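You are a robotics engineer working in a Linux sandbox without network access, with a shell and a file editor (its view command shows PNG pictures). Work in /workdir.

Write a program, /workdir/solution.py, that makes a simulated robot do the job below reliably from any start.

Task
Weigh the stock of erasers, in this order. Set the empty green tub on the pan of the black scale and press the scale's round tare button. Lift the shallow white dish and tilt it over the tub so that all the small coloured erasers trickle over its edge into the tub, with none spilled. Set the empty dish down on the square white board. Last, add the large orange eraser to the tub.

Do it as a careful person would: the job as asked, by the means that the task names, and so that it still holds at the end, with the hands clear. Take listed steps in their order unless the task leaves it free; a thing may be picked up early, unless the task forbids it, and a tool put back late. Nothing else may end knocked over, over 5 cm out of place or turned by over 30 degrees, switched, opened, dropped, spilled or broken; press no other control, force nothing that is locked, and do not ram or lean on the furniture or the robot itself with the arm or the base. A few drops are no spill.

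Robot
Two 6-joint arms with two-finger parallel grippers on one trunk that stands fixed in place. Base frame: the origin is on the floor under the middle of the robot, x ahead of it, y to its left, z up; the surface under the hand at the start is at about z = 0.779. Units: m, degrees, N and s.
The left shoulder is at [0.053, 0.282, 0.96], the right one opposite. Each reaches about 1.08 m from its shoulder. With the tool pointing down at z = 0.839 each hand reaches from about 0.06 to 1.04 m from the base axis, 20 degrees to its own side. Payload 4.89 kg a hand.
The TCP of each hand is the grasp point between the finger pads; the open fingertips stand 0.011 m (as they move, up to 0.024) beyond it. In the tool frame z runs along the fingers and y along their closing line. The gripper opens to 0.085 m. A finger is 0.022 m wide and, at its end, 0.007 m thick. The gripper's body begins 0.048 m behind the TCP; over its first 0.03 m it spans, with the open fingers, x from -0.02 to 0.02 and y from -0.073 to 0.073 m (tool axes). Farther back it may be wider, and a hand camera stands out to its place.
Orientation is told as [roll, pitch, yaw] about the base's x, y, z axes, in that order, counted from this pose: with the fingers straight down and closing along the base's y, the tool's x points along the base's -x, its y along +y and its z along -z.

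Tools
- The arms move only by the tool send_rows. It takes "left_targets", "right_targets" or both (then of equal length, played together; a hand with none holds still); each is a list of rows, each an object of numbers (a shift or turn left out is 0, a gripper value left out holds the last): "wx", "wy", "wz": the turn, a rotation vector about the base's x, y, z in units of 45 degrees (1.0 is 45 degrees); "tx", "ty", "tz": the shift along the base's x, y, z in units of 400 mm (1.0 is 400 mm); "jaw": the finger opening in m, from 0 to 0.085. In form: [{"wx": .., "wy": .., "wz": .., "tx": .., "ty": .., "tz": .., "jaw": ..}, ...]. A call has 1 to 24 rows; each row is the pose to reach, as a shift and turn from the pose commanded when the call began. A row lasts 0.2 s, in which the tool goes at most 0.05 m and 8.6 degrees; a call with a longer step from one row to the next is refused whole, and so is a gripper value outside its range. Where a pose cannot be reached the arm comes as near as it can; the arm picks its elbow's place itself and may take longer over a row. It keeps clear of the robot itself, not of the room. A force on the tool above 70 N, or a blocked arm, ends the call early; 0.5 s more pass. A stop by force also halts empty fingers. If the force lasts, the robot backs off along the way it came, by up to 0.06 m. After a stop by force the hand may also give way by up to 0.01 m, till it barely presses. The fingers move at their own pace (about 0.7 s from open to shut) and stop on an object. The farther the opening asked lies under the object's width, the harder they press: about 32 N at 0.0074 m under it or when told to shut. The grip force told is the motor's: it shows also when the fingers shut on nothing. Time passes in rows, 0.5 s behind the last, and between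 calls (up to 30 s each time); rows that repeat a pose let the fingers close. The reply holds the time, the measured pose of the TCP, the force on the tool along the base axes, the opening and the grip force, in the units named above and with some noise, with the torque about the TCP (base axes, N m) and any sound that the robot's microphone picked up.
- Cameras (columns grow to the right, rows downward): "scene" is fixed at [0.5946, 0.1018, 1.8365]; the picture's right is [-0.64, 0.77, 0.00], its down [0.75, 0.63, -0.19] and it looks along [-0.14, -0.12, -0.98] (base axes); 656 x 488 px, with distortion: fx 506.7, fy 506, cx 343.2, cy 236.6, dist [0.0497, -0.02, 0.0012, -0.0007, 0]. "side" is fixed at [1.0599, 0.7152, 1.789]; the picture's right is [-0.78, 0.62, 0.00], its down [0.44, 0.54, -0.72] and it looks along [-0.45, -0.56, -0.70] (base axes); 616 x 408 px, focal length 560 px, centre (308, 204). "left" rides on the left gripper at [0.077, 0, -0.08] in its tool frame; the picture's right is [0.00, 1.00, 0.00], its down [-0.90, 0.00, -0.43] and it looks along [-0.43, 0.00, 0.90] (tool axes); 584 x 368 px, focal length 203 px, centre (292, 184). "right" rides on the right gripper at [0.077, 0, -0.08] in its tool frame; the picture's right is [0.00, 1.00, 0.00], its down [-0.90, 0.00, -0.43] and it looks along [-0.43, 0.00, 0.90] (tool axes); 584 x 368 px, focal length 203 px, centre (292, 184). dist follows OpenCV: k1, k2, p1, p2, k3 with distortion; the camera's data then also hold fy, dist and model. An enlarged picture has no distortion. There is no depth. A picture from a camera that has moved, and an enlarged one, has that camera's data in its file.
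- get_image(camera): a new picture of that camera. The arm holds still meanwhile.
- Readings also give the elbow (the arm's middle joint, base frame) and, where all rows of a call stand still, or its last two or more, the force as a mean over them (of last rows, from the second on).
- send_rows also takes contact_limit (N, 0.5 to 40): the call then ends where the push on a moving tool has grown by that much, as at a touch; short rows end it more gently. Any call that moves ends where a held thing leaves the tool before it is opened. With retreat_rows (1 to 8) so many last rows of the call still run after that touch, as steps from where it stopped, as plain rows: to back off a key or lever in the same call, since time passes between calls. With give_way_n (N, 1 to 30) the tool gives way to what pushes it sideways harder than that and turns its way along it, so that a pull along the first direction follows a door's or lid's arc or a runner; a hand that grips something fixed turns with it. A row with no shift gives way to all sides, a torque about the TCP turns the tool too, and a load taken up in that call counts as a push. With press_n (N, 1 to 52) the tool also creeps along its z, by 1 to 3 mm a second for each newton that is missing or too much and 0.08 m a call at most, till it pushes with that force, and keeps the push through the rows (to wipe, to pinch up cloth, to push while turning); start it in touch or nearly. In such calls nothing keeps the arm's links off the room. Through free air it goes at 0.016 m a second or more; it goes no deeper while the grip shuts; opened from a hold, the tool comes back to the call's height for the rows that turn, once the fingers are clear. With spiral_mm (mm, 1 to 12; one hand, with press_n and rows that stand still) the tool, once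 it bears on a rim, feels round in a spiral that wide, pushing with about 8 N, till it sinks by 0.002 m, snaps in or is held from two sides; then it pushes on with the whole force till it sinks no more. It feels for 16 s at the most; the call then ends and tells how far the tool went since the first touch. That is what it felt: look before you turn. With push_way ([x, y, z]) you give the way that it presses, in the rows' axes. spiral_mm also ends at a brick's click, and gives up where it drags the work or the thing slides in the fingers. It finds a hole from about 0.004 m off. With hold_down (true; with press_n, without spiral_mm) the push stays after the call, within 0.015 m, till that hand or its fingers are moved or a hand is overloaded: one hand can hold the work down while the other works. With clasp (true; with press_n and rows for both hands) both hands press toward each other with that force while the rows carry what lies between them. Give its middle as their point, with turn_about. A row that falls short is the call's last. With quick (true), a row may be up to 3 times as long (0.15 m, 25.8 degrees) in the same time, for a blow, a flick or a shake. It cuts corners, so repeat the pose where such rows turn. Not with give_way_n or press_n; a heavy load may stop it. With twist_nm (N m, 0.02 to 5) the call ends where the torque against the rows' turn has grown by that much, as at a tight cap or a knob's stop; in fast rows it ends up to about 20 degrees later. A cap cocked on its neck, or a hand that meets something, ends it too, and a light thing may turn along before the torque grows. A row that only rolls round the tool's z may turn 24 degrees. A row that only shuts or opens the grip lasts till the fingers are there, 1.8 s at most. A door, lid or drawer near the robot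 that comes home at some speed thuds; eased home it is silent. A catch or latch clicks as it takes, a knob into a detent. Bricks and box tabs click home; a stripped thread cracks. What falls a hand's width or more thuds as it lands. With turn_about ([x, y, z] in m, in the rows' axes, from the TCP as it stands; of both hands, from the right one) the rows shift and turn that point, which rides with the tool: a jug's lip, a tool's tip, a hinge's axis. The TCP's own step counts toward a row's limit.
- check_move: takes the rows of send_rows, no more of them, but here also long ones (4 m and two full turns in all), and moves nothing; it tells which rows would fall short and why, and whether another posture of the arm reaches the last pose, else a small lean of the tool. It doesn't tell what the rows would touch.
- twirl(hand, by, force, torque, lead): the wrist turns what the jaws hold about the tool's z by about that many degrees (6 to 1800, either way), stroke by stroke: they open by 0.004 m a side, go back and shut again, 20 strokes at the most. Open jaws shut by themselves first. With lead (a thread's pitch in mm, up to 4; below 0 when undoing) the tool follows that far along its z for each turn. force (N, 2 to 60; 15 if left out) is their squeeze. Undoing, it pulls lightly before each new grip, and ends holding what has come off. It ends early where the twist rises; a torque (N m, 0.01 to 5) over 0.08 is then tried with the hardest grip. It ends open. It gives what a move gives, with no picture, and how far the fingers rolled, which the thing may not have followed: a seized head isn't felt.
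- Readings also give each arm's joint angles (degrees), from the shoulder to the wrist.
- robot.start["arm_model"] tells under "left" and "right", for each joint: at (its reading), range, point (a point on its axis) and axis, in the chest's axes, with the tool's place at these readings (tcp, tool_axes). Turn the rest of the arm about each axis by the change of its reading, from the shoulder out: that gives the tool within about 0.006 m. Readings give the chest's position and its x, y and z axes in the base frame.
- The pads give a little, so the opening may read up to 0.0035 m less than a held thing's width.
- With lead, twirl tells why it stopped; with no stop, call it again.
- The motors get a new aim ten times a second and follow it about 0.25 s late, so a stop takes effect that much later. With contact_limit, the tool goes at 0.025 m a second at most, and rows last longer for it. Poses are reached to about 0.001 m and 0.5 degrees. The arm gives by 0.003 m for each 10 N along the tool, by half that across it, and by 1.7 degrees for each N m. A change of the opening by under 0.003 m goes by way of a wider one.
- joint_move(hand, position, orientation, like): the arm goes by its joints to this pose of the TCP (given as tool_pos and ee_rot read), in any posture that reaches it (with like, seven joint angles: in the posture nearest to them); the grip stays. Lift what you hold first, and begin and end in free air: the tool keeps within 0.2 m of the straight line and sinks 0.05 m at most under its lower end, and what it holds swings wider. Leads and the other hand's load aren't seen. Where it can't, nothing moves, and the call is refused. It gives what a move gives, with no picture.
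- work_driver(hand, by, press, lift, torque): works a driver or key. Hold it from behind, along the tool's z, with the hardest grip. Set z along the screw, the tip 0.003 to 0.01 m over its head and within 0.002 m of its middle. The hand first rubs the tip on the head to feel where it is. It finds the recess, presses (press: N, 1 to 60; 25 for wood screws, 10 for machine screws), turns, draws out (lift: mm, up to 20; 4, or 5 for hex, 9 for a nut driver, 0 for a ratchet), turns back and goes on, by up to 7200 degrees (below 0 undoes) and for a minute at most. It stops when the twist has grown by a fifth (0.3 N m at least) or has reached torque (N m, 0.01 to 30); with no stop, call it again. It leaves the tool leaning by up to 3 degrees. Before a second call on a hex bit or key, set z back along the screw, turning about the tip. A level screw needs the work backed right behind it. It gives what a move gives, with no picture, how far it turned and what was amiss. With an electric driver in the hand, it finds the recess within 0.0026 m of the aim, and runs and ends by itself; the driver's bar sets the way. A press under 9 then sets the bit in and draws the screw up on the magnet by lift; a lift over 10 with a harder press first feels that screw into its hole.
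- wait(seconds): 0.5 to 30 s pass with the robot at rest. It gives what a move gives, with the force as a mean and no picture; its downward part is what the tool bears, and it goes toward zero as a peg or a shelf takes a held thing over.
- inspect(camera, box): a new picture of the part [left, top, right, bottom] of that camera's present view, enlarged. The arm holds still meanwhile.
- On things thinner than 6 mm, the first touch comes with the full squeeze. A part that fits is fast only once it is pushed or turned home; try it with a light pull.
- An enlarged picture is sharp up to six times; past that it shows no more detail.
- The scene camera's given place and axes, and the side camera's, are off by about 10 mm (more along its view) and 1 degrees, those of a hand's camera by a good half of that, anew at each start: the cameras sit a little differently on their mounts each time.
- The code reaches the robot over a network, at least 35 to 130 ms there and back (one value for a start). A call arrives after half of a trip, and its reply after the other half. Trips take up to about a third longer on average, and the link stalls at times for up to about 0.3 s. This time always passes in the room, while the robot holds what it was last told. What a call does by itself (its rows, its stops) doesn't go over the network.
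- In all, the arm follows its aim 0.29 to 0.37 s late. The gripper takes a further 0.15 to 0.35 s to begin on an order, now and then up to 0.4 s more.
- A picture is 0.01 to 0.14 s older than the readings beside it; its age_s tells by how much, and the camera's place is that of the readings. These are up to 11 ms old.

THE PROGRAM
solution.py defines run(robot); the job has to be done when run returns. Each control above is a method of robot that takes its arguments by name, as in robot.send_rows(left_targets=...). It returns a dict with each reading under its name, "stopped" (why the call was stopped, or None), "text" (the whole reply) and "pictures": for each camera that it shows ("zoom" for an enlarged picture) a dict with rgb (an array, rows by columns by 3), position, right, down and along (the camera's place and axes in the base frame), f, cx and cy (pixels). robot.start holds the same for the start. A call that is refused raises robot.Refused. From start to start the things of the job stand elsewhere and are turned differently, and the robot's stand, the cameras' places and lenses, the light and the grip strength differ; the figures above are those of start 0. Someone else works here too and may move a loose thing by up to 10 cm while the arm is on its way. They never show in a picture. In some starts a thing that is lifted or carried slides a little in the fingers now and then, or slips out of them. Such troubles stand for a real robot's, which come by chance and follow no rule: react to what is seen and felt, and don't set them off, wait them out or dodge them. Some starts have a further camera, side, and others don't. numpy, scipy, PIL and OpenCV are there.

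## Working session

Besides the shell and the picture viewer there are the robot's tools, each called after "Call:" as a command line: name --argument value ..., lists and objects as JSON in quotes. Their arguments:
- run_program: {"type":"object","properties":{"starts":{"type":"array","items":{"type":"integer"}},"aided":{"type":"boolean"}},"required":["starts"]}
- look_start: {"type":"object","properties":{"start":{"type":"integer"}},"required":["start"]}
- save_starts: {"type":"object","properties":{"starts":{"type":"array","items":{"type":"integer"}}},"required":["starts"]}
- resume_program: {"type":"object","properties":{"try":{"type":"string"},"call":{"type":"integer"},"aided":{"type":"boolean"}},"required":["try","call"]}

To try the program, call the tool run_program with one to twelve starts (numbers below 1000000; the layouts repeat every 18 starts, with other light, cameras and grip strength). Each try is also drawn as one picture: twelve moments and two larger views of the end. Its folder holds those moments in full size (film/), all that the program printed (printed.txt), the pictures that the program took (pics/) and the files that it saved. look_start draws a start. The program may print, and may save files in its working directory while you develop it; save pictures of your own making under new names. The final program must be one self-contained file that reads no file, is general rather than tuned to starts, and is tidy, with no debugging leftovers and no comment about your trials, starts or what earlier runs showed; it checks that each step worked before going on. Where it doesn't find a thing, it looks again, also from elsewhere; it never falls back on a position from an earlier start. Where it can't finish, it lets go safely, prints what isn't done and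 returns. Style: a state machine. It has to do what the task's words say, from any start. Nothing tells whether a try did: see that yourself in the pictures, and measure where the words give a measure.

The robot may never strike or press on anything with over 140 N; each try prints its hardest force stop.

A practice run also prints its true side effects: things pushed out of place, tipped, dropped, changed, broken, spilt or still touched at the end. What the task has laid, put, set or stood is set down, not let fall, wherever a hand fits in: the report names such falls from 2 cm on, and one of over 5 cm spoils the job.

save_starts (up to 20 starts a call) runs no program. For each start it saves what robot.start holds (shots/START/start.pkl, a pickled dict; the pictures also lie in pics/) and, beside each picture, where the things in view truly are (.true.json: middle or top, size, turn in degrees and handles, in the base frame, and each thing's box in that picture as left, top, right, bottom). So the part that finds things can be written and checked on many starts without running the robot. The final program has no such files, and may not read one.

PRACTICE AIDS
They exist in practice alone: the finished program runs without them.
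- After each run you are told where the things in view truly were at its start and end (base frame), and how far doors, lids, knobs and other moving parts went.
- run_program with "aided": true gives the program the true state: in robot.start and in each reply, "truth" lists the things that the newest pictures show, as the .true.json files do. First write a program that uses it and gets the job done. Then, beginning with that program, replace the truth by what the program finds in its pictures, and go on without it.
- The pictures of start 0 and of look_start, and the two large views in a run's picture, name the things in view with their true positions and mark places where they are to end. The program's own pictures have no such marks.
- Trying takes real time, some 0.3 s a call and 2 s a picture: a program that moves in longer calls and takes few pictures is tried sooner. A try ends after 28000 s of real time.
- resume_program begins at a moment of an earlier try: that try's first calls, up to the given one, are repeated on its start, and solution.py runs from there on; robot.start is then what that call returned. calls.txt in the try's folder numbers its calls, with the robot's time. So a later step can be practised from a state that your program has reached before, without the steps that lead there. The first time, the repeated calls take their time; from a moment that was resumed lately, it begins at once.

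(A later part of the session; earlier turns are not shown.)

```bash
cd /workdir; cat > tab.py <<'E'
import json,pickle,glob,sys
def truth(s):
    th={}
    lst=[]
    for f in sorted(glob.glob(f'shots/{s}/pics/*.true.json')):
        for t in json.load(open(f))['things']:
            k=(t['name'],tuple(t.get('centre',t.get('top',[]))))
            if k not in th: th[k]=t
    return list(th.values())
if __name__=='__main__':
  for s in range(18):
    st=pickle.load(open(f'shots/{s}/start.pkl','rb'))
    print('==',s,list(st['pictures']),st['left_tool_pos'],st['right_tool_pos'],st['chest position'],st['left_ee_rot'],st['right_ee_rot'])
    for t in sorted(truth(s),key=lambda t:t['name']):
        print('   ',t['name'],t.get('centre',t.get('top')),t.get('size'),t.get('yaw'),t.get('foot_top_z'))
E
python3 tab.py
```

```text
== 0 ['scene', 'right', 'left', 'side'] [0.4951, 0.2633, 1.198] [0.4535, -0.1394, 1.2107] [0.0, 0.0001, 0.9601] [0.0, 0.0, 0.0] [0.0, -0.1, 0.0]
    electric pencil sharpener [0.423, 0.391, 0.84] [0.09, 0.078, 0.16] -96.0 [0.76, 0.92]
    eraser [0.797, 0.152, 0.766] [0.062, 0.022, 0.012] -51.0 [0.76, 0.772]
    eraser dish [0.42, 0.18, 0.77] [0.1, 0.075, 0.02] -90.0 [0.76, 0.78]
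    kitchen scale pan [0.658, 0.18, 0.778] [0.146, 0.14] -90.0 None
    kitchen scale tare button [0.554, 0.125, 0.779] None None None
    sharpened pencil [0.559, -0.055, 0.789] [0.19, 0.008, 0.007] -174.0 [0.785, 0.792]
    sharpened pencil [0.556, -0.034, 0.789] [0.19, 0.008, 0.007] -176.0 [0.783, 0.794]
    shavings bin [0.41, 0.403, 0.859] [0.062, 0.072, 0.095] -96.0 [0.812, 0.907]
    small barrel plug [0.414, 0.337, 0.781] [0.01, 0.009, 0.037] -6.0 [0.776, 0.786]
    small block eraser [0.408, 0.2, 0.768] [0.03, 0.017, 0.009] -90.0 [0.764, 0.773]
    small block eraser [0.408, 0.16, 0.768] [0.03, 0.017, 0.009] -90.0 [0.764, 0.773]
    small block eraser [0.434, 0.2, 0.768] [0.03, 0.017, 0.009] -90.0 [0.764, 0.773]
    small block eraser [0.434, 0.16, 0.768] [0.03, 0.017, 0.009] -90.0 [0.764, 0.773]
    small parts tub [0.512, -0.168, 0.812] [0.115, 0.085, 0.055] 53.0 [0.785, 0.84]
    square work board [0.611, -0.101, 0.782] [0.305, 0.305, 0.006] -89.0 [0.779, 0.785]
    steel ruler [0.403, -0.071, 0.78] [0.314, 0.029, 0.001] -90.0 [0.779, 0.78]
== 1 ['scene', 'right', 'left', 'side'] [0.4562, 0.1292, 1.2229] [0.5858, -0.2499, 1.1737] [-0.0, 0.0002, 0.96] [0.0, 0.0, 0.0] [0.0, 0.0, 0.0]
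    eraser [0.846, 0.124, 0.766] [0.062, 0.022, 0.012] 30.0 [0.76, 0.772]
    eraser dish [0.42, 0.13, 0.77] [0.1, 0.075, 0.02] -90.0 [0.76, 0.78]
    kitchen scale pan [0.658, 0.13, 0.778] [0.146, 0.14] -90.0 None
    kitchen scale tare button [0.554, 0.075, 0.779] None None None
    sharpened pencil [0.559, -0.105, 0.789] [0.19, 0.008, 0.007] -174.0 [0.785, 0.792]
    sharpened pencil [0.556, -0.084, 0.789] [0.19, 0.008, 0.007] -176.0 [0.783, 0.794]
    small block eraser [0.408, 0.15, 0.768] [0.03, 0.017, 0.009] -90.0 [0.764, 0.773]
    small block eraser [0.408, 0.11, 0.768] [0.03, 0.017, 0.009] -90.0 [0.764, 0.773]
    small block eraser [0.434, 0.15, 0.768] [0.03, 0.017, 0.009] -90.0 [0.764, 0.773]
    small block eraser [0.434, 0.11, 0.768] [0.03, 0.017, 0.009] -90.0 [0.764, 0.773]
    small parts tub [0.603, -0.198, 0.813] [0.115, 0.085, 0.055] -2.0 [0.785, 0.84]
    square work board [0.611, -0.151, 0.782] [0.305, 0.305, 0.006] -89.0 [0.779, 0.785]
    sticky note [0.6, -0.152, 0.785] [0.038, 0.051, 0.0] -84.0 [0.785, 0.785]
    unsharpened pencil [0.574, -0.064, 0.789] [0.19, 0.008, 0.007] -177.0 [0.783, 0.794]
    unsharpened pencil [0.574, -0.056, 0.789] [0.19, 0.008, 0.007] -177.0 [0.785, 0.792]
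    unsharpened pencil [0.575, -0.047, 0.789] [0.19, 0.008, 0.007] -177.0 [0.783, 0.794]
== 2 ['scene', 'right', 'left', 'side'] [0.5144, 0.2226, 1.2148] [0.5081, -0.237, 1.208] [0.0001, -0.0, 0.9603] [0.0, 0.0, 0.0] [0.0, 0.0, 0.0]
    electric pencil sharpener [0.473, 0.391, 0.84] [0.09, 0.078, 0.16] -96.0 [0.76, 0.92]
    eraser [0.893, 0.226, 0.766] [0.062, 0.022, 0.012] -86.0 [0.76, 0.772]
    eraser dish [0.47, 0.18, 0.77] [0.1, 0.075, 0.02] -90.0 [0.76, 0.78]
    kitchen scale pan [0.708, 0.18, 0.778] [0.146, 0.14] -90.0 None
    kitchen scale tare button [0.604, 0.125, 0.779] None None None
    shavings bin [0.46, 0.403, 0.859] [0.062, 0.072, 0.095] -96.0 [0.812, 0.907]
    small block eraser [0.458, 0.2, 0.768] [0.03, 0.017, 0.009] -90.0 [0.764, 0.773]
    small block eraser [0.458, 0.16, 0.768] [0.03, 0.017, 0.009] -90.0 [0.764, 0.773]
    small block eraser [0.484, 0.2, 0.768] [0.03, 0.017, 0.009] -90.0 [0.764, 0.773]
    small block eraser [0.484, 0.16, 0.768] [0.03, 0.017, 0.009] -90.0 [0.764, 0.773]
    small parts tub [0.619, -0.197, 0.812] [0.115, 0.085, 0.055] -23.0 [0.785, 0.84]
    square work board [0.661, -0.101, 0.782] [0.305, 0.305, 0.006] -89.0 [0.779, 0.785]
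== 3 ['scene', 'right', 'left', 'side'] [0.5797, 0.2156, 1.136] [0.5153, -0.2203, 1.2052] [0.0001, 0.0001, 0.9602] [0.0, 0.0, 0.0] [0.0, 0.0, 0.0]
    electric pencil sharpener [0.423, 0.391, 0.84] [0.09, 0.078, 0.16] -96.0 [0.76, 0.92]
    eraser [0.808, 0.222, 0.766] [0.062, 0.022, 0.012] -13.0 [0.76, 0.772]
    eraser dish [0.42, 0.18, 0.77] [0.1, 0.075, 0.02] -90.0 [0.76, 0.78]
    kitchen scale [0.64, 0.18, 0.769] [0.17, 0.22, 0.018] -90.0 [0.76, 0.778]
    kitchen scale pan [0.658, 0.18, 0.778] [0.146, 0.14] -90.0 None
    kitchen scale tare button [0.554, 0.125, 0.779] None None None
    small barrel plug [0.414, 0.337, 0.781] [0.01, 0.009, 0.037] -6.0 [0.776, 0.786]
    small block eraser [0.408, 0.2, 0.768] [0.03, 0.017, 0.009] -90.0 [0.764, 0.773]
    small block eraser [0.408, 0.16, 0.768] [0.03, 0.017, 0.009] -90.0 [0.764, 0.773]
    small block eraser [0.434, 0.2, 0.768] [0.03, 0.017, 0.009] -90.0 [0.764, 0.773]
    small block eraser [0.434, 0.16, 0.768] [0.03, 0.017, 0.009] -90.0 [0.764, 0.773]
    small parts tub [0.605, -0.194, 0.812] [0.115, 0.085, 0.055] 0.0 [0.785, 0.84]
    square work board [0.611, -0.101, 0.782] [0.305, 0.305, 0.006] -89.0 [0.779, 0.785]
    unsharpened pencil [0.569, 0.032, 0.789] [0.19, 0.008, 0.007] -176.0 [0.785, 0.792]
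    unsharpened pencil [0.571, 0.012, 0.789] [0.19, 0.008, 0.007] -177.0 [0.785, 0.792]
    unsharpened pencil [0.575, 0.003, 0.789] [0.19, 0.008, 0.007] -177.0 [0.783, 0.794]
== 4 ['scene', 'right', 'left', 'side'] [0.4948, 0.2629, 1.1878] [0.6052, -0.3003, 1.1661] [-0.0, -0.0, 0.96] [0.0, 0.0, 0.0] [0.0, 0.0, 0.0]
    electric pencil sharpener [0.473, 0.391, 0.84] [0.09, 0.078, 0.16] -96.0 [0.76, 0.92]
    eraser [0.86, 0.128, 0.766] [0.062, 0.022, 0.012] 6.0 [0.76, 0.772]
    eraser dish [0.47, 0.18, 0.77] [0.1, 0.075, 0.02] -90.0 [0.76, 0.78]
    kitchen scale pan [0.708, 0.18, 0.778] [0.146, 0.14] -90.0 None
    kitchen scale tare button [0.604, 0.125, 0.779] None None None
    shavings bin [0.46, 0.403, 0.859] [0.062, 0.072, 0.095] -96.0 [0.812, 0.907]
    small barrel plug [0.464, 0.337, 0.781] [0.01, 0.009, 0.037] -6.0 [0.776, 0.786]
    small block eraser [0.458, 0.2, 0.768] [0.03, 0.017, 0.009] -90.0 [0.764, 0.773]
    small block eraser [0.458, 0.16, 0.768] [0.03, 0.017, 0.009] -90.0 [0.764, 0.773]
    small block eraser [0.484, 0.2, 0.768] [0.03, 0.017, 0.009] -90.0 [0.764, 0.773]
    small block eraser [0.484, 0.16, 0.768] [0.03, 0.017, 0.009] -90.0 [0.764, 0.773]
    small parts tub [0.71, -0.183, 0.812] [0.115, 0.085, 0.055] 6.0 [0.785, 0.84]
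    square work board [0.661, -0.101, 0.782] [0.305, 0.305, 0.006] -89.0 [0.779, 0.785]
    sticky note [0.65, -0.102, 0.785] [0.038, 0.051, 0.0] -84.0 [0.785, 0.785]
    thick cable connector [0.634, -0.474, 0.788] [0.05, 0.018, 0.018] 27.0 [0.779, 0.797]
== 5 ['scene', 'right', 'left', 'side'] [0.5618, 0.2363, 1.179] [0.5234, -0.2009, 1.2034] [0.0001, 0.0001, 0.96] [0.0, 0.0, 0.0] [0.0, 0.0, 0.0]
    electric pencil sharpener [0.523, 0.391, 0.84] [0.09, 0.078, 0.16] -96.0 [0.76, 0.92]
    eraser [0.944, 0.14, 0.766] [0.062, 0.022, 0.012] 2.0 [0.76, 0.772]
    eraser dish [0.52, 0.18, 0.77] [0.1, 0.075, 0.02] -90.0 [0.76, 0.78]
    kitchen scale [0.74, 0.18, 0.769] [0.17, 0.22, 0.018] -90.0 [0.76, 0.778]
    kitchen scale pan [0.758, 0.18, 0.778] [0.146, 0.14] -90.0 None
    kitchen scale tare button [0.654, 0.125, 0.779] None None None
    shavings bin [0.51, 0.403, 0.859] [0.062, 0.072, 0.095] -96.0 [0.812, 0.907]
    small barrel plug [0.514, 0.337, 0.781] [0.01, 0.009, 0.037] -6.0 [0.776, 0.786]
    small block eraser [0.508, 0.2, 0.768] [0.03, 0.017, 0.009] -90.0 [0.764, 0.773]
    small block eraser [0.508, 0.16, 0.768] [0.03, 0.017, 0.009] -90.0 [0.764, 0.773]
    small block eraser [0.534, 0.2, 0.768] [0.03, 0.017, 0.009] -90.0 [0.764, 0.773]
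    small block eraser [0.534, 0.16, 0.768] [0.03, 0.017, 0.009] -90.0 [0.764, 0.773]
    small parts tub [0.662, -0.166, 0.812] [0.115, 0.085, 0.055] 6.0 [0.785, 0.84]
    square work board [0.711, -0.101, 0.782] [0.305, 0.305, 0.006] -89.0 [0.779, 0.785]
    steel ruler [0.503, -0.071, 0.78] [0.314, 0.029, 0.001] -90.0 [0.779, 0.78]
== 6 ['scene', 'right', 'left', 'side'] [0.5296, 0.1833, 1.1912] [0.5112, -0.23, 1.146] [0.0001, -0.0, 0.9599] [0.0, 0.0, 0.0] [0.0, 0.0, 0.0]
    electric pencil sharpener [0.473, 0.391, 0.84] [0.09, 0.078, 0.16] -96.0 [0.76, 0.92]
    eraser [0.898, 0.275, 0.766] [0.062, 0.022, 0.012] -97.0 [0.76, 0.772]
    eraser dish [0.47, 0.18, 0.77] [0.1, 0.075, 0.02] -90.0 [0.76, 0.78]
    kitchen scale pan [0.708, 0.18, 0.778] [0.146, 0.14] -90.0 None
    kitchen scale tare button [0.604, 0.125, 0.779] None None None
    sharpened pencil [0.609, -0.055, 0.789] [0.19, 0.008, 0.007] -174.0 [0.785, 0.792]
    sharpened pencil [0.606, -0.034, 0.789] [0.19, 0.008, 0.007] -176.0 [0.783, 0.794]
    small block eraser [0.458, 0.2, 0.768] [0.03, 0.017, 0.009] -90.0 [0.764, 0.773]
    small block eraser [0.458, 0.16, 0.768] [0.03, 0.017, 0.009] -90.0 [0.764, 0.773]
    small block eraser [0.484, 0.2, 0.768] [0.03, 0.017, 0.009] -90.0 [0.764, 0.773]
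    small block eraser [0.484, 0.16, 0.768] [0.03, 0.017, 0.009] -90.0 [0.764, 0.773]
    small parts tub [0.722, -0.171, 0.812] [0.115, 0.085, 0.055] -10.0 [0.785, 0.84]
    square work board [0.661, -0.101, 0.782] [0.305, 0.305, 0.006] -89.0 [0.779, 0.785]
    steel ruler [0.453, -0.071, 0.78] [0.314, 0.029, 0.001] -90.0 [0.779, 0.78]
    sticky note [0.65, -0.102, 0.785] [0.038, 0.051, 0.0] -84.0 [0.785, 0.785]
    unsharpened pencil [0.624, -0.014, 0.789] [0.19, 0.008, 0.007] -177.0 [0.783, 0.794]
== 7 ['scene', 'right', 'left', 'side'] [0.5389, 0.154, 1.1626] [0.5208, -0.2069, 1.1667] [0.0, -0.0, 0.96] [0.0, 0.0, 0.0] [0.0, 0.0, 0.0]
    electric pencil sharpener [0.473, 0.341, 0.84] [0.09, 0.078, 0.16] -96.0 [0.76, 0.92]
    eraser [0.915, 0.168, 0.766] [0.062, 0.022, 0.012] -62.0 [0.76, 0.772]
    eraser dish [0.47, 0.13, 0.77] [0.1, 0.075, 0.02] -90.0 [0.76, 0.78]
    kitchen scale pan [0.708, 0.13, 0.778] [0.146, 0.14] -90.0 None
    kitchen scale tare button [0.604, 0.075, 0.779] None None None
    sharpened pencil [0.609, -0.105, 0.789] [0.19, 0.008, 0.007] -174.0 [0.785, 0.792]
    sharpened pencil [0.606, -0.084, 0.789] [0.19, 0.008, 0.007] -176.0 [0.783, 0.794]
    small barrel plug [0.464, 0.287, 0.781] [0.01, 0.009, 0.037] -6.0 [0.776, 0.786]
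    small block eraser [0.458, 0.15, 0.768] [0.03, 0.017, 0.009] -90.0 [0.764, 0.773]
    small block eraser [0.458, 0.11, 0.768] [0.03, 0.017, 0.009] -90.0 [0.764, 0.773]
    small block eraser [0.484, 0.15, 0.768] [0.03, 0.017, 0.009] -90.0 [0.764, 0.773]
    small block eraser [0.484, 0.11, 0.768] [0.03, 0.017, 0.009] -90.0 [0.764, 0.773]
    small parts tub [0.673, -0.244, 0.812] [0.115, 0.085, 0.055] -100.0 [0.785, 0.84]
    square work board [0.661, -0.151, 0.782] [0.305, 0.305, 0.006] -89.0 [0.779, 0.785]
    steel ruler [0.453, -0.121, 0.78] [0.314, 0.029, 0.001] -90.0 [0.779, 0.78]
    sticky note [0.65, -0.152, 0.785] [0.038, 0.051, 0.0] -84.0 [0.785, 0.785]
== 8 ['scene', 'right', 'left', 'side'] [0.514, 0.2238, 1.2128] [0.5021, -0.2489, 1.2193] [-0.0002, 0.0001, 0.9601] [0.0, 0.0, 0.0] [0.0, 0.0, 0.0]
    electric pencil sharpener [0.473, 0.391, 0.84] [0.09, 0.078, 0.16] -96.0 [0.76, 0.92]
    eraser [0.882, 0.23, 0.766] [0.062, 0.022, 0.012] -100.0 [0.76, 0.772]
    eraser dish [0.47, 0.18, 0.77] [0.1, 0.075, 0.02] -90.0 [0.76, 0.78]
    kitchen scale pan [0.708, 0.18, 0.778] [0.146, 0.14] -90.0 None
    kitchen scale tare button [0.604, 0.125, 0.779] None None None
    shavings bin [0.46, 0.403, 0.859] [0.062, 0.072, 0.095] -96.0 [0.812, 0.907]
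    small barrel plug [0.464, 0.337, 0.781] [0.01, 0.009, 0.037] -6.0 [0.776, 0.786]
    small block eraser [0.458, 0.2, 0.768] [0.03, 0.017, 0.009] -90.0 [0.764, 0.773]
    small block eraser [0.458, 0.16, 0.768] [0.03, 0.017, 0.009] -90.0 [0.764, 0.773]
    small block eraser [0.484, 0.2, 0.768] [0.03, 0.017, 0.009] -90.0 [0.764, 0.773]
    small block eraser [0.484, 0.16, 0.768] [0.03, 0.017, 0.009] -90.0 [0.764, 0.773]
    small parts tub [0.696, -0.2, 0.812] [0.115, 0.085, 0.055] -130.0 [0.785, 0.84]
    square work board [0.661, -0.101, 0.782] [0.305, 0.305, 0.006] -89.0 [0.779, 0.785]
== 9 ['scene', 'right', 'left', 'side'] [0.4997, 0.2543, 1.1577] [0.5772, -0.2651, 1.1363] [0.0001, 0.0, 0.9601] [0.0, 0.0, 0.0] [0.0, 0.0, 0.0]
    electric pencil sharpener [0.423, 0.391, 0.84] [0.09, 0.078, 0.16] -96.0 [0.76, 0.92]
    eraser [0.852, 0.221, 0.766] [0.062, 0.022, 0.012] -77.0 [0.76, 0.772]
    eraser dish [0.42, 0.18, 0.77] [0.1, 0.075, 0.02] -90.0 [0.76, 0.78]
    kitchen scale [0.64, 0.18, 0.769] [0.17, 0.22, 0.018] -90.0 [0.76, 0.778]
    kitchen scale pan [0.658, 0.18, 0.778] [0.146, 0.14] -90.0 None
    kitchen scale tare button [0.554, 0.125, 0.779] None None None
    sharpened pencil [0.559, -0.055, 0.789] [0.19, 0.008, 0.007] -174.0 [0.785, 0.792]
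    small barrel plug [0.414, 0.337, 0.781] [0.01, 0.009, 0.037] -6.0 [0.776, 0.786]
    small block eraser [0.408, 0.2, 0.768] [0.03, 0.017, 0.009] -90.0 [0.764, 0.773]
    small block eraser [0.408, 0.16, 0.768] [0.03, 0.017, 0.009] -90.0 [0.764, 0.773]
    small block eraser [0.434, 0.2, 0.768] [0.03, 0.017, 0.009] -90.0 [0.764, 0.773]
    small block eraser [0.434, 0.16, 0.768] [0.03, 0.017, 0.009] -90.0 [0.764, 0.773]
    small parts tub [0.648, -0.2, 0.812] [0.115, 0.085, 0.055] -152.0 [0.785, 0.84]
    square work board [0.611, -0.101, 0.782] [0.305, 0.305, 0.006] -89.0 [0.779, 0.785]
    sticky note [0.6, -0.102, 0.785] [0.038, 0.051, 0.0] -84.0 [0.785, 0.785]
    thick cable connector [0.584, -0.474, 0.788] [0.05, 0.018, 0.018] 27.0 [0.779, 0.797]
== 10 ['scene', 'right', 'left', 'side'] [0.5373, 0.2964, 1.1595] [0.5066, -0.2402, 1.1804] [0.0001, -0.0, 0.96] [0.0, 0.0, 0.0] [0.0, 0.0, 0.0]
    electric pencil sharpener [0.523, 0.391, 0.84] [0.09, 0.078, 0.16] -96.0 [0.76, 0.92]
    eraser [0.895, 0.23, 0.766] [0.062, 0.022, 0.012] 88.0 [0.76, 0.772]
    eraser dish [0.52, 0.18, 0.77] [0.1, 0.075, 0.02] -90.0 [0.76, 0.78]
    kitchen scale pan [0.758, 0.18, 0.778] [0.146, 0.14] -90.0 None
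    kitchen scale tare button [0.654, 0.125, 0.779] None None None
    sharpener lead [0.598, 0.472, 0.771] None None None
    shavings bin [0.51, 0.403, 0.859] [0.062, 0.072, 0.095] -96.0 [0.812, 0.907]
    small barrel plug [0.514, 0.337, 0.781] [0.01, 0.009, 0.037] -6.0 [0.776, 0.786]
    small block eraser [0.508, 0.2, 0.768] [0.03, 0.017, 0.009] -90.0 [0.764, 0.773]
    small block eraser [0.508, 0.16, 0.768] [0.03, 0.017, 0.009] -90.0 [0.764, 0.773]
    small block eraser [0.534, 0.2, 0.768] [0.03, 0.017, 0.009] -90.0 [0.764, 0.773]
    small block eraser [0.534, 0.16, 0.768] [0.03, 0.017, 0.009] -90.0 [0.764, 0.773]
    small parts tub [0.765, -0.185, 0.812] [0.115, 0.085, 0.055] -95.0 [0.785, 0.84]
    square work board [0.711, -0.101, 0.782] [0.305, 0.305, 0.006] -89.0 [0.779, 0.785]
    steel ruler [0.503, -0.071, 0.78] [0.314, 0.029, 0.001] -90.0 [0.779, 0.78]
== 11 ['scene', 'right', 'left', 'side'] [0.4944, 0.2641, 1.153] [0.5307, -0.1806, 1.1536] [-0.0002, 0.0002, 0.96] [0.0, 0.0, 0.0] [0.0, 0.0, 0.0]
    electric pencil sharpener [0.523, 0.391, 0.84] [0.09, 0.078, 0.16] -96.0 [0.76, 0.92]
    eraser [0.94, 0.272, 0.766] [0.062, 0.022, 0.012] -43.0 [0.76, 0.772]
    eraser dish [0.52, 0.18, 0.77] [0.1, 0.075, 0.02] -90.0 [0.76, 0.78]
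    kitchen scale pan [0.758, 0.18, 0.778] [0.146, 0.14] -90.0 None
    kitchen scale tare button [0.654, 0.125, 0.779] None None None
    sharpened pencil [0.659, -0.055, 0.789] [0.19, 0.008, 0.007] -174.0 [0.785, 0.792]
    shavings bin [0.51, 0.403, 0.859] [0.062, 0.072, 0.095] -96.0 [0.812, 0.907]
    small barrel plug [0.514, 0.337, 0.781] [0.01, 0.009, 0.037] -6.0 [0.776, 0.786]
    small block eraser [0.508, 0.2, 0.768] [0.03, 0.017, 0.009] -90.0 [0.764, 0.773]
    small block eraser [0.508, 0.16, 0.768] [0.03, 0.017, 0.009] -90.0 [0.764, 0.773]
    small block eraser [0.534, 0.2, 0.768] [0.03, 0.017, 0.009] -90.0 [0.764, 0.773]
    small block eraser [0.534, 0.16, 0.768] [0.03, 0.017, 0.009] -90.0 [0.764, 0.773]
    small parts tub [0.74, -0.181, 0.812] [0.115, 0.085, 0.055] -67.0 [0.785, 0.84]
    square work board [0.712, -0.101, 0.782] [0.305, 0.305, 0.006] -89.0 [0.779, 0.785]
    steel ruler [0.503, -0.071, 0.78] [0.314, 0.029, 0.001] -90.0 [0.779, 0.78]
    sticky note [0.7, -0.102, 0.785] [0.038, 0.051, 0.0] -84.0 [0.785, 0.785]
== 12 ['scene', 'right', 'left', 'side'] [0.4954, 0.2624, 1.2196] [0.5267, -0.192, 1.1814] [-0.0, -0.0, 0.9599] [0.0, 0.0, 0.0] [0.0, 0.0, 0.0]
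    electric pencil sharpener [0.523, 0.441, 0.84] [0.09, 0.078, 0.16] -96.0 [0.76, 0.92]
    eraser [0.905, 0.223, 0.766] [0.062, 0.022, 0.012] -102.0 [0.76, 0.772]
    eraser dish [0.52, 0.23, 0.77] [0.1, 0.075, 0.02] -90.0 [0.76, 0.78]
    kitchen scale pan [0.758, 0.23, 0.778] [0.146, 0.14] -90.0 None
    kitchen scale tare button [0.654, 0.175, 0.779] None None None
    shavings bin [0.51, 0.453, 0.859] [0.062, 0.072, 0.095] -96.0 [0.812, 0.907]
    small block eraser [0.508, 0.25, 0.768] [0.03, 0.017, 0.009] -90.0 [0.764, 0.773]
    small block eraser [0.508, 0.21, 0.768] [0.03, 0.017, 0.009] -90.0 [0.764, 0.773]
    small block eraser [0.534, 0.25, 0.768] [0.03, 0.017, 0.009] -90.0 [0.764, 0.773]
    small block eraser [0.534, 0.21, 0.768] [0.03, 0.017, 0.009] -90.0 [0.764, 0.773]
    small parts tub [0.654, -0.146, 0.812] [0.115, 0.085, 0.055] -67.0 [0.785, 0.84]
    square work board [0.711, -0.051, 0.782] [0.305, 0.305, 0.006] -89.0 [0.779, 0.785]
    steel ruler [0.503, -0.021, 0.78] [0.314, 0.029, 0.001] -90.0 [0.779, 0.78]
== 13 ['scene', 'right', 'left', 'side'] [0.4397, 0.1772, 1.2276] [0.5507, -0.2235, 1.1703] [-0.0001, 0.0001, 0.9602] [0.0, 0.0, 0.0] [0.0, 0.0, 0.0]
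    eraser [0.862, 0.153, 0.766] [0.062, 0.022, 0.012] 24.0 [0.76, 0.772]
    eraser dish [0.42, 0.13, 0.77] [0.1, 0.075, 0.02] -90.0 [0.76, 0.78]
    kitchen scale pan [0.658, 0.13, 0.778] [0.146, 0.14] -90.0 None
    kitchen scale tare button [0.554, 0.075, 0.779] None None None
    sharpened pencil [0.559, -0.105, 0.789] [0.19, 0.008, 0.007] -174.0 [0.785, 0.792]
    sharpened pencil [0.556, -0.084, 0.789] [0.19, 0.008, 0.007] -176.0 [0.783, 0.794]
    small block eraser [0.408, 0.15, 0.768] [0.03, 0.017, 0.009] -90.0 [0.764, 0.773]
    small block eraser [0.408, 0.11, 0.768] [0.03, 0.017, 0.009] -90.0 [0.764, 0.773]
    small block eraser [0.434, 0.15, 0.768] [0.03, 0.017, 0.009] -90.0 [0.764, 0.773]
    small block eraser [0.434, 0.11, 0.768] [0.03, 0.017, 0.009] -90.0 [0.764, 0.773]
    small parts tub [0.523, -0.199, 0.812] [0.115, 0.085, 0.055] -101.0 [0.785, 0.84]
    square work board [0.611, -0.151, 0.782] [0.305, 0.305, 0.006] -89.0 [0.779, 0.785]
    sticky note [0.6, -0.152, 0.785] [0.038, 0.051, 0.0] -84.0 [0.785, 0.785]
    unsharpened pencil [0.574, -0.064, 0.789] [0.19, 0.008, 0.007] -177.0 [0.783, 0.794]
    unsharpened pencil [0.574, -0.056, 0.789] [0.19, 0.008, 0.007] -177.0 [0.785, 0.792]
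    unsharpened pencil [0.575, -0.047, 0.789] [0.19, 0.008, 0.007] -177.0 [0.783, 0.794]
== 14 ['scene', 'right', 'left', 'side'] [0.513, 0.2256, 1.1569] [0.543, -0.2485, 1.194] [-0.0, -0.0001, 0.96] [0.0, 0.0, 0.0] [0.0, 0.0, 0.0]
    electric pencil sharpener [0.523, 0.441, 0.84] [0.09, 0.078, 0.16] -96.0 [0.76, 0.92]
    eraser [0.933, 0.166, 0.766] [0.062, 0.022, 0.012] 170.0 [0.76, 0.772]
    eraser dish [0.52, 0.23, 0.77] [0.1, 0.075, 0.02] -90.0 [0.76, 0.78]
    kitchen scale pan [0.758, 0.23, 0.778] [0.146, 0.14] -90.0 None
    kitchen scale tare button [0.654, 0.175, 0.779] None None None
    shavings bin [0.51, 0.453, 0.859] [0.062, 0.072, 0.095] -96.0 [0.812, 0.907]
    small barrel plug [0.514, 0.387, 0.781] [0.01, 0.009, 0.037] -6.0 [0.776, 0.786]
    small block eraser [0.508, 0.25, 0.768] [0.03, 0.017, 0.009] -90.0 [0.764, 0.773]
    small block eraser [0.508, 0.21, 0.768] [0.03, 0.017, 0.009] -90.0 [0.764, 0.773]
    small block eraser [0.534, 0.25, 0.768] [0.03, 0.017, 0.009] -90.0 [0.764, 0.773]
    small block eraser [0.534, 0.21, 0.768] [0.03, 0.017, 0.009] -90.0 [0.764, 0.773]
    small parts tub [0.653, -0.155, 0.812] [0.115, 0.085, 0.055] -33.0 [0.785, 0.84]
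    square work board [0.711, -0.051, 0.782] [0.305, 0.305, 0.006] -89.0 [0.779, 0.785]
    unsharpened pencil [0.669, 0.082, 0.789] [0.19, 0.008, 0.007] -176.0 [0.785, 0.792]
    unsharpened pencil [0.671, 0.062, 0.789] [0.19, 0.008, 0.007] -177.0 [0.785, 0.792]
    unsharpened pencil [0.675, 0.053, 0.789] [0.19, 0.008, 0.007] -177.0 [0.783, 0.794]
== 15 ['scene', 'right', 'left', 'side'] [0.44, 0.1773, 1.2215] [0.5124, -0.2271, 1.191] [-0.0, -0.0001, 0.96] [0.0, 0.0, 0.0] [0.0, 0.0, 0.0]
    electric pencil sharpener [0.523, 0.341, 0.84] [0.09, 0.078, 0.16] -96.0 [0.76, 0.92]
    eraser [0.957, 0.157, 0.766] [0.062, 0.022, 0.012] -97.0 [0.76, 0.772]
    eraser dish [0.52, 0.13, 0.77] [0.1, 0.075, 0.02] -90.0 [0.76, 0.78]
    kitchen scale pan [0.758, 0.13, 0.778] [0.146, 0.14] -90.0 None
    kitchen scale tare button [0.654, 0.075, 0.779] None None None
    sharpened pencil [0.659, -0.105, 0.789] [0.19, 0.008, 0.007] -174.0 [0.785, 0.792]
    shavings bin [0.51, 0.353, 0.859] [0.062, 0.072, 0.095] -96.0 [0.812, 0.907]
    small block eraser [0.508, 0.15, 0.768] [0.03, 0.017, 0.009] -90.0 [0.764, 0.773]
    small block eraser [0.508, 0.11, 0.768] [0.03, 0.017, 0.009] -90.0 [0.764, 0.773]
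    small block eraser [0.534, 0.15, 0.768] [0.03, 0.017, 0.009] -90.0 [0.764, 0.773]
    small block eraser [0.534, 0.11, 0.768] [0.03, 0.017, 0.009] -90.0 [0.764, 0.773]
    small parts tub [0.718, -0.25, 0.812] [0.115, 0.085, 0.055] -48.0 [0.785, 0.84]
    square work board [0.711, -0.151, 0.782] [0.305, 0.305, 0.006] -89.0 [0.779, 0.785]
    steel ruler [0.503, -0.121, 0.78] [0.314, 0.029, 0.001] -90.0 [0.779, 0.78]
== 16 ['scene', 'right', 'left', 'side'] [0.5279, 0.1886, 1.1493] [0.5213, -0.2058, 1.2049] [0.0001, 0.0, 0.9602] [0.0, 0.0, 0.0] [0.0, 0.0, 0.0]
    electric pencil sharpener [0.423, 0.341, 0.84] [0.09, 0.078, 0.16] -96.0 [0.76, 0.92]
    eraser [0.878, 0.132, 0.766] [0.062, 0.022, 0.012] 69.0 [0.76, 0.772]
    eraser dish [0.42, 0.13, 0.77] [0.1, 0.075, 0.02] -90.0 [0.76, 0.78]
    kitchen scale [0.64, 0.13, 0.769] [0.17, 0.22, 0.018] -90.0 [0.76, 0.778]
    kitchen scale pan [0.658, 0.13, 0.778] [0.146, 0.14] -90.0 None
    kitchen scale tare button [0.554, 0.075, 0.779] None None None
    small barrel plug [0.414, 0.287, 0.781] [0.01, 0.009, 0.037] -6.0 [0.776, 0.786]
    small block eraser [0.408, 0.15, 0.768] [0.03, 0.017, 0.009] -90.0 [0.764, 0.773]
    small block eraser [0.408, 0.11, 0.768] [0.03, 0.017, 0.009] -90.0 [0.764, 0.773]
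    small block eraser [0.434, 0.15, 0.768] [0.03, 0.017, 0.009] -90.0 [0.764, 0.773]
    small block eraser [0.434, 0.11, 0.768] [0.03, 0.017, 0.009] -90.0 [0.764, 0.773]
    small parts tub [0.631, -0.219, 0.812] [0.115, 0.085, 0.055] -160.0 [0.785, 0.84]
    square work board [0.611, -0.151, 0.782] [0.305, 0.305, 0.006] -89.0 [0.779, 0.785]
    sticky note [0.6, -0.152, 0.785] [0.038, 0.051, 0.0] -84.0 [0.785, 0.785]
    unsharpened pencil [0.568, -0.018, 0.789] [0.19, 0.008, 0.007] -176.0 [0.785, 0.792]
    unsharpened pencil [0.571, -0.038, 0.789] [0.19, 0.008, 0.007] -177.0 [0.785, 0.792]
== 17 ['scene', 'right', 'left', 'side'] [0.5007, 0.2517, 1.2276] [0.5269, -0.1912, 1.1573] [-0.0001, 0.0, 0.96] [0.0, 0.0, 0.0] [0.0, 0.0, 0.0]
    eraser [0.859, 0.15, 0.766] [0.062, 0.022, 0.012] 33.0 [0.76, 0.772]
    eraser dish [0.42, 0.18, 0.77] [0.1, 0.075, 0.02] -90.0 [0.76, 0.78]
    kitchen scale pan [0.658, 0.18, 0.778] [0.146, 0.14] -90.0 None
    kitchen scale tare button [0.554, 0.125, 0.779] None None None
    sharpened pencil [0.559, -0.055, 0.789] [0.19, 0.008, 0.007] -174.0 [0.785, 0.792]
    sharpened pencil [0.556, -0.034, 0.789] [0.19, 0.008, 0.007] -176.0 [0.783, 0.794]
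    small block eraser [0.408, 0.2, 0.768] [0.03, 0.017, 0.009] -90.0 [0.764, 0.773]
    small block eraser [0.408, 0.16, 0.768] [0.03, 0.017, 0.009] -90.0 [0.764, 0.773]
    small block eraser [0.434, 0.2, 0.768] [0.03, 0.017, 0.009] -90.0 [0.764, 0.773]
    small block eraser [0.434, 0.16, 0.768] [0.03, 0.017, 0.009] -90.0 [0.764, 0.773]
    small parts tub [0.549, -0.213, 0.812] [0.115, 0.085, 0.055] -11.0 [0.785, 0.84]
    square work board [0.611, -0.101, 0.782] [0.305, 0.305, 0.006] -89.0 [0.779, 0.785]
    steel ruler [0.403, -0.071, 0.78] [0.314, 0.029, 0.001] -90.0 [0.779, 0.78]
    sticky note [0.6, -0.102, 0.785] [0.038, 0.051, 0.0] -84.0 [0.785, 0.785]
    unsharpened pencil [0.574, -0.014, 0.789] [0.19, 0.008, 0.007] -177.0 [0.783, 0.794]
    unsharpened pencil [0.574, -0.006, 0.789] [0.19, 0.008, 0.007] -177.0 [0.785, 0.792]
```

```bash
cd /workdir; mkdir -p v; python3 -c "
from PIL import Image
for k in range(3):
    W=Image.new('RGB',(656*3,488*2))
    for i in range(6):
        im=Image.open(f'shots/{k*6+i}/pics/000_scene.png').convert('RGB')
        print(im.size)
        W.paste(im,(656*(i%3),488*(i//3)))
    W.save(f'v/scene{k}.png')
"
```

```text
(656, 488)
(656, 488)
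(656, 488)
(656, 488)
(656, 488)
(656, 488)
(656, 488)
(656, 488)
(656, 488)
(656, 488)
(656, 488)
(656, 488)
(656, 488)
(656, 488)
(656, 488)
(656, 488)
(656, 488)
(656, 488)
```

View /workdir/v/scene0.png

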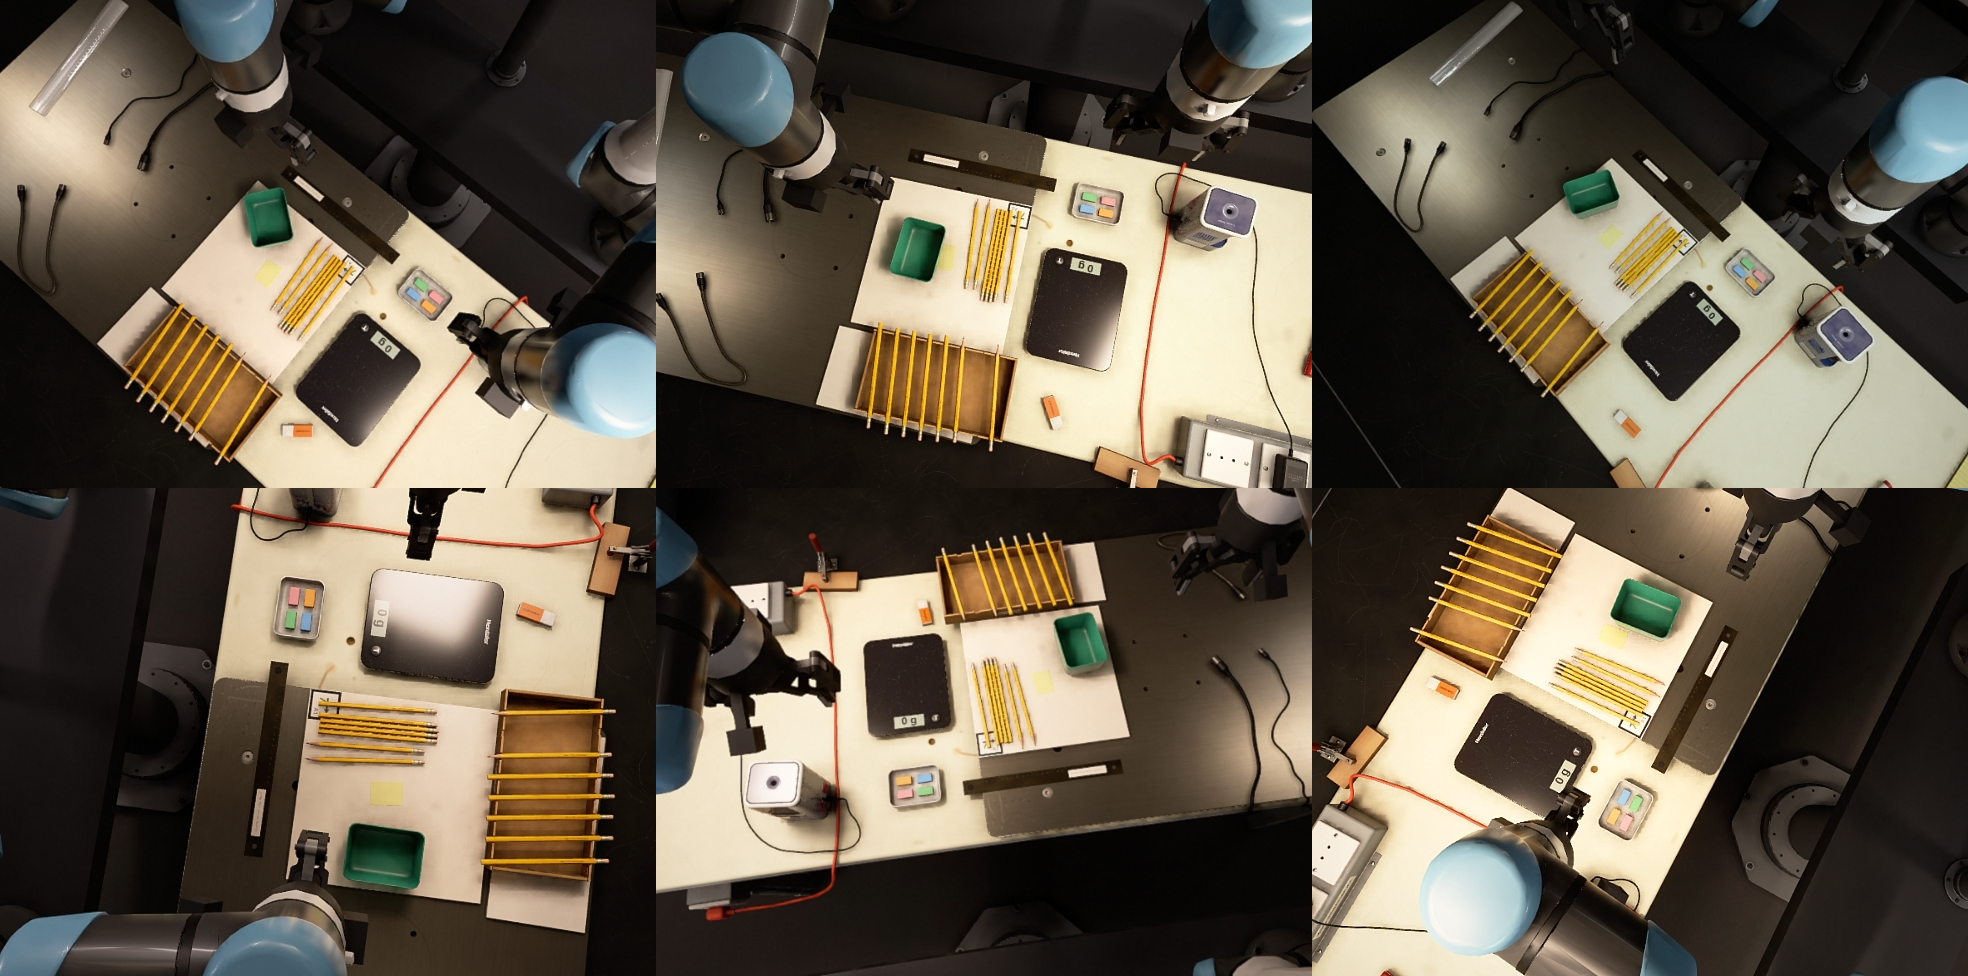

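View /workdir/v/scene1.png

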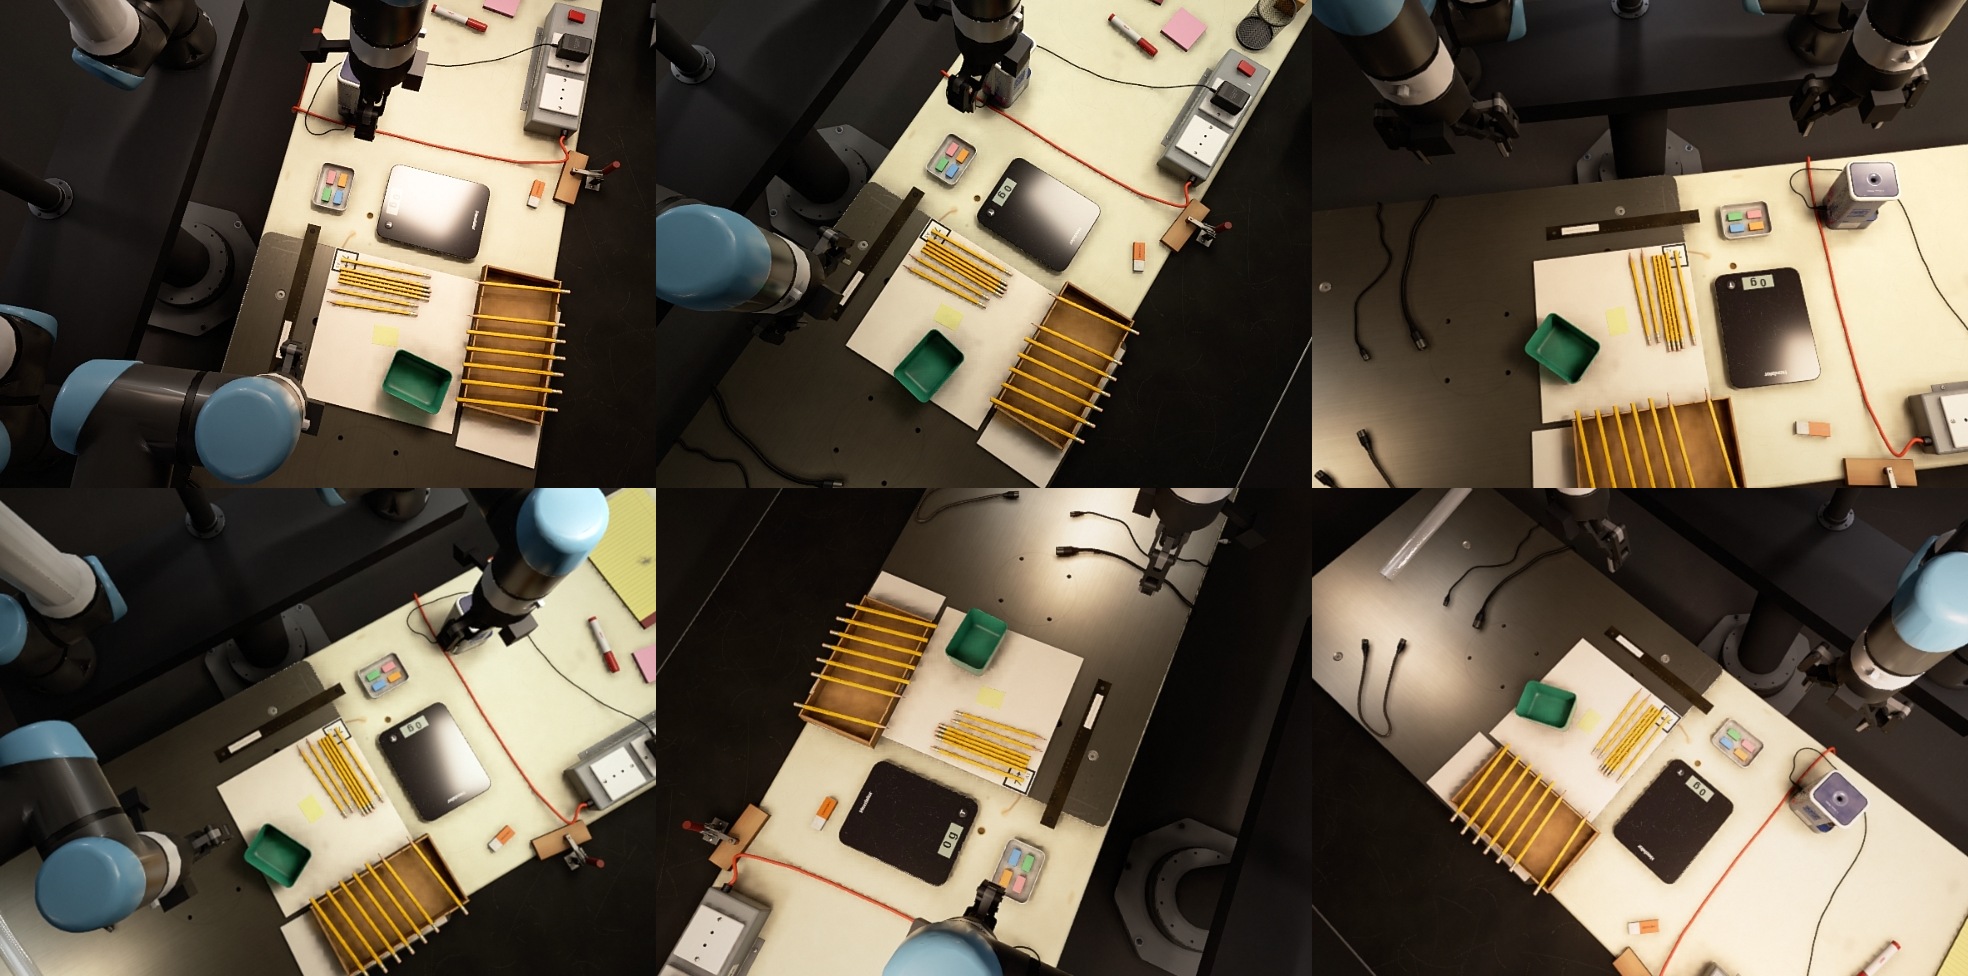

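View /workdir/v/scene2.png

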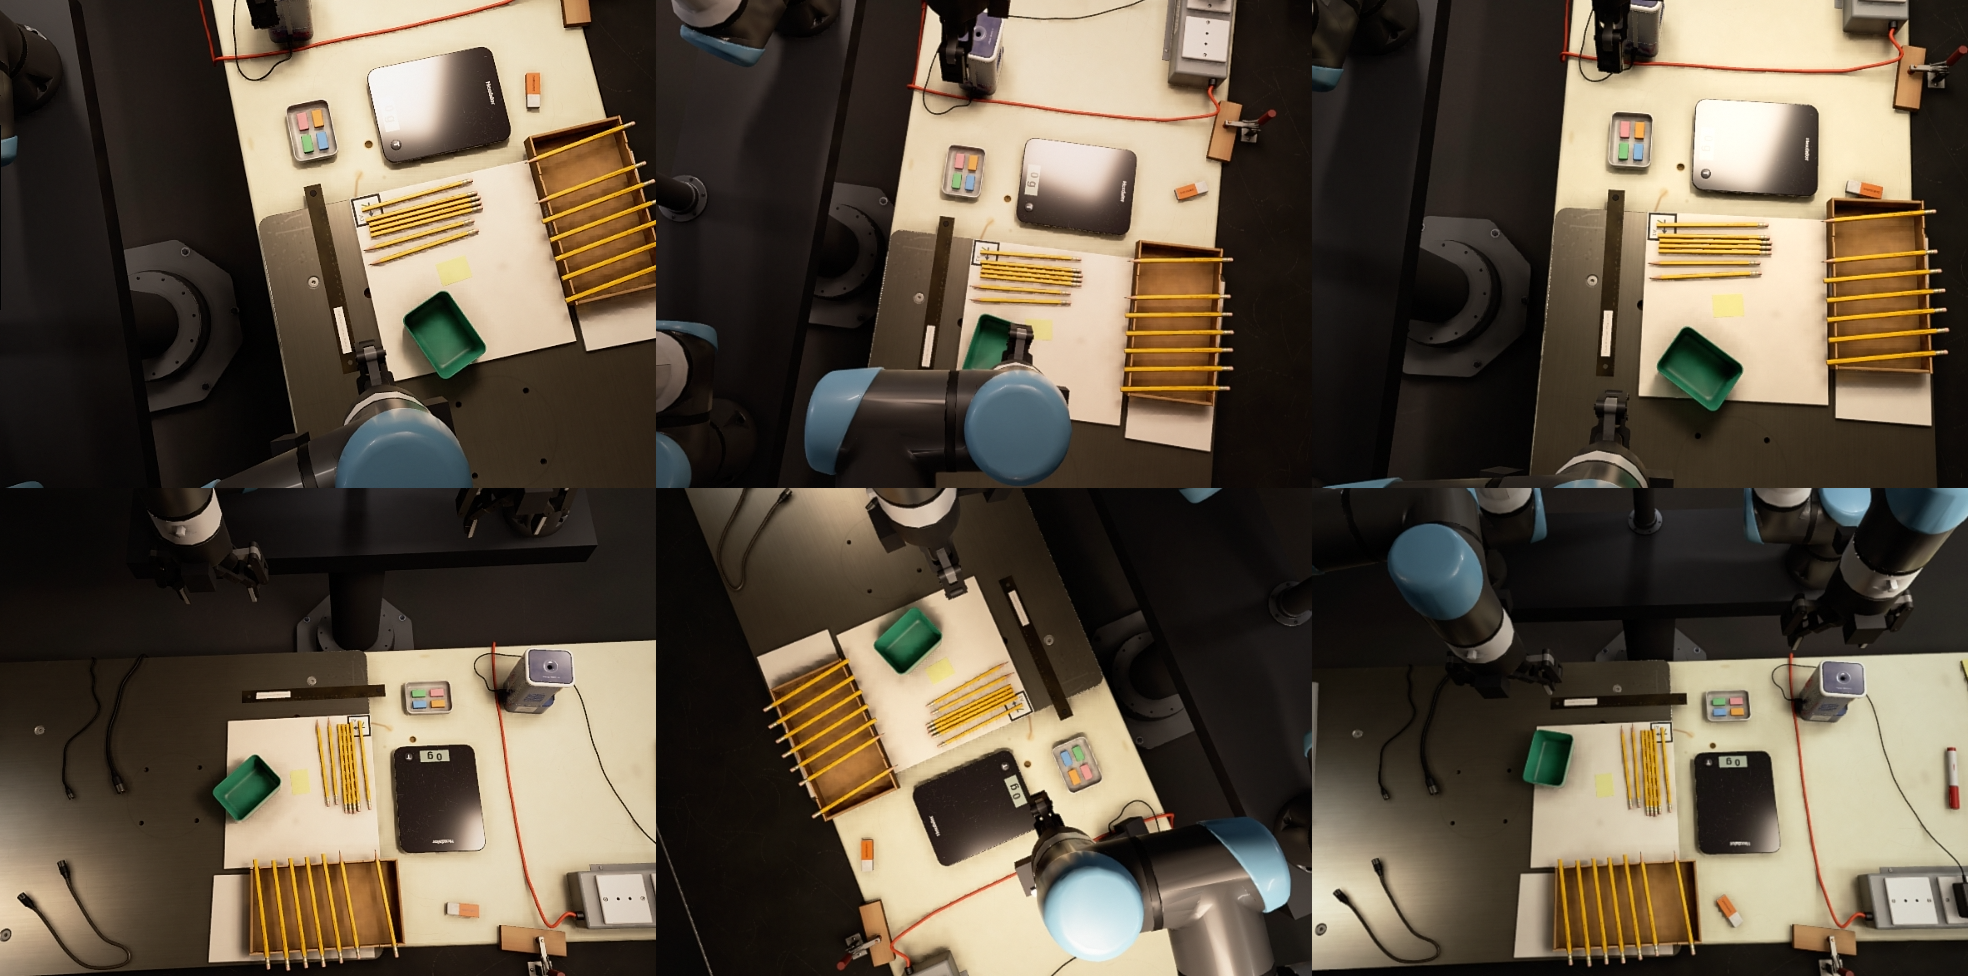

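```bash
cd /workdir; python3 -c "
from PIL import Image
W=Image.new('RGB',(584*3,368*3))
for i in range(9):
    im=Image.open(f'shots/{i*2}/pics/000_left.png').convert('RGB')
    W.paste(im,(584*(i%3),368*(i//3)))
W.save(f'v/left.png')
im=Image.open('shots/3/pics/000_scene.png').convert('RGB').crop((250,50,600,420)).resize((1050,1110),Image.LANCZOS); im.save('v/a.png')
"; for s in 3 5 8; do cat shots/$s/pics/000_left.json; echo; done
```

```text
{"position": [0.5026, 0.2151, 1.2157], "right": [0.0003, 1.0, 0.0003], "down": [0.9025, -0.0003, 0.4308], "along": [0.4308, 0.0001, -0.9025], "f": 202.9, "cx": 292.0, "cy": 184.0, "age_s": 0.037}
{"position": [0.485, 0.2354, 1.2588], "right": [-0.0012, 1.0, -0.0012], "down": [0.9024, 0.0016, 0.4308], "along": [0.4308, -0.0006, -0.9024], "f": 202.9, "cx": 292.0, "cy": 184.0, "age_s": 0.023}
{"position": [0.4362, 0.2245, 1.2927], "right": [0.0018, 1.0, -0.0006], "down": [0.9027, -0.0013, 0.4303], "along": [0.4303, -0.0014, -0.9027], "f": 202.9, "cx": 292.0, "cy": 184.0, "age_s": 0.026}
```

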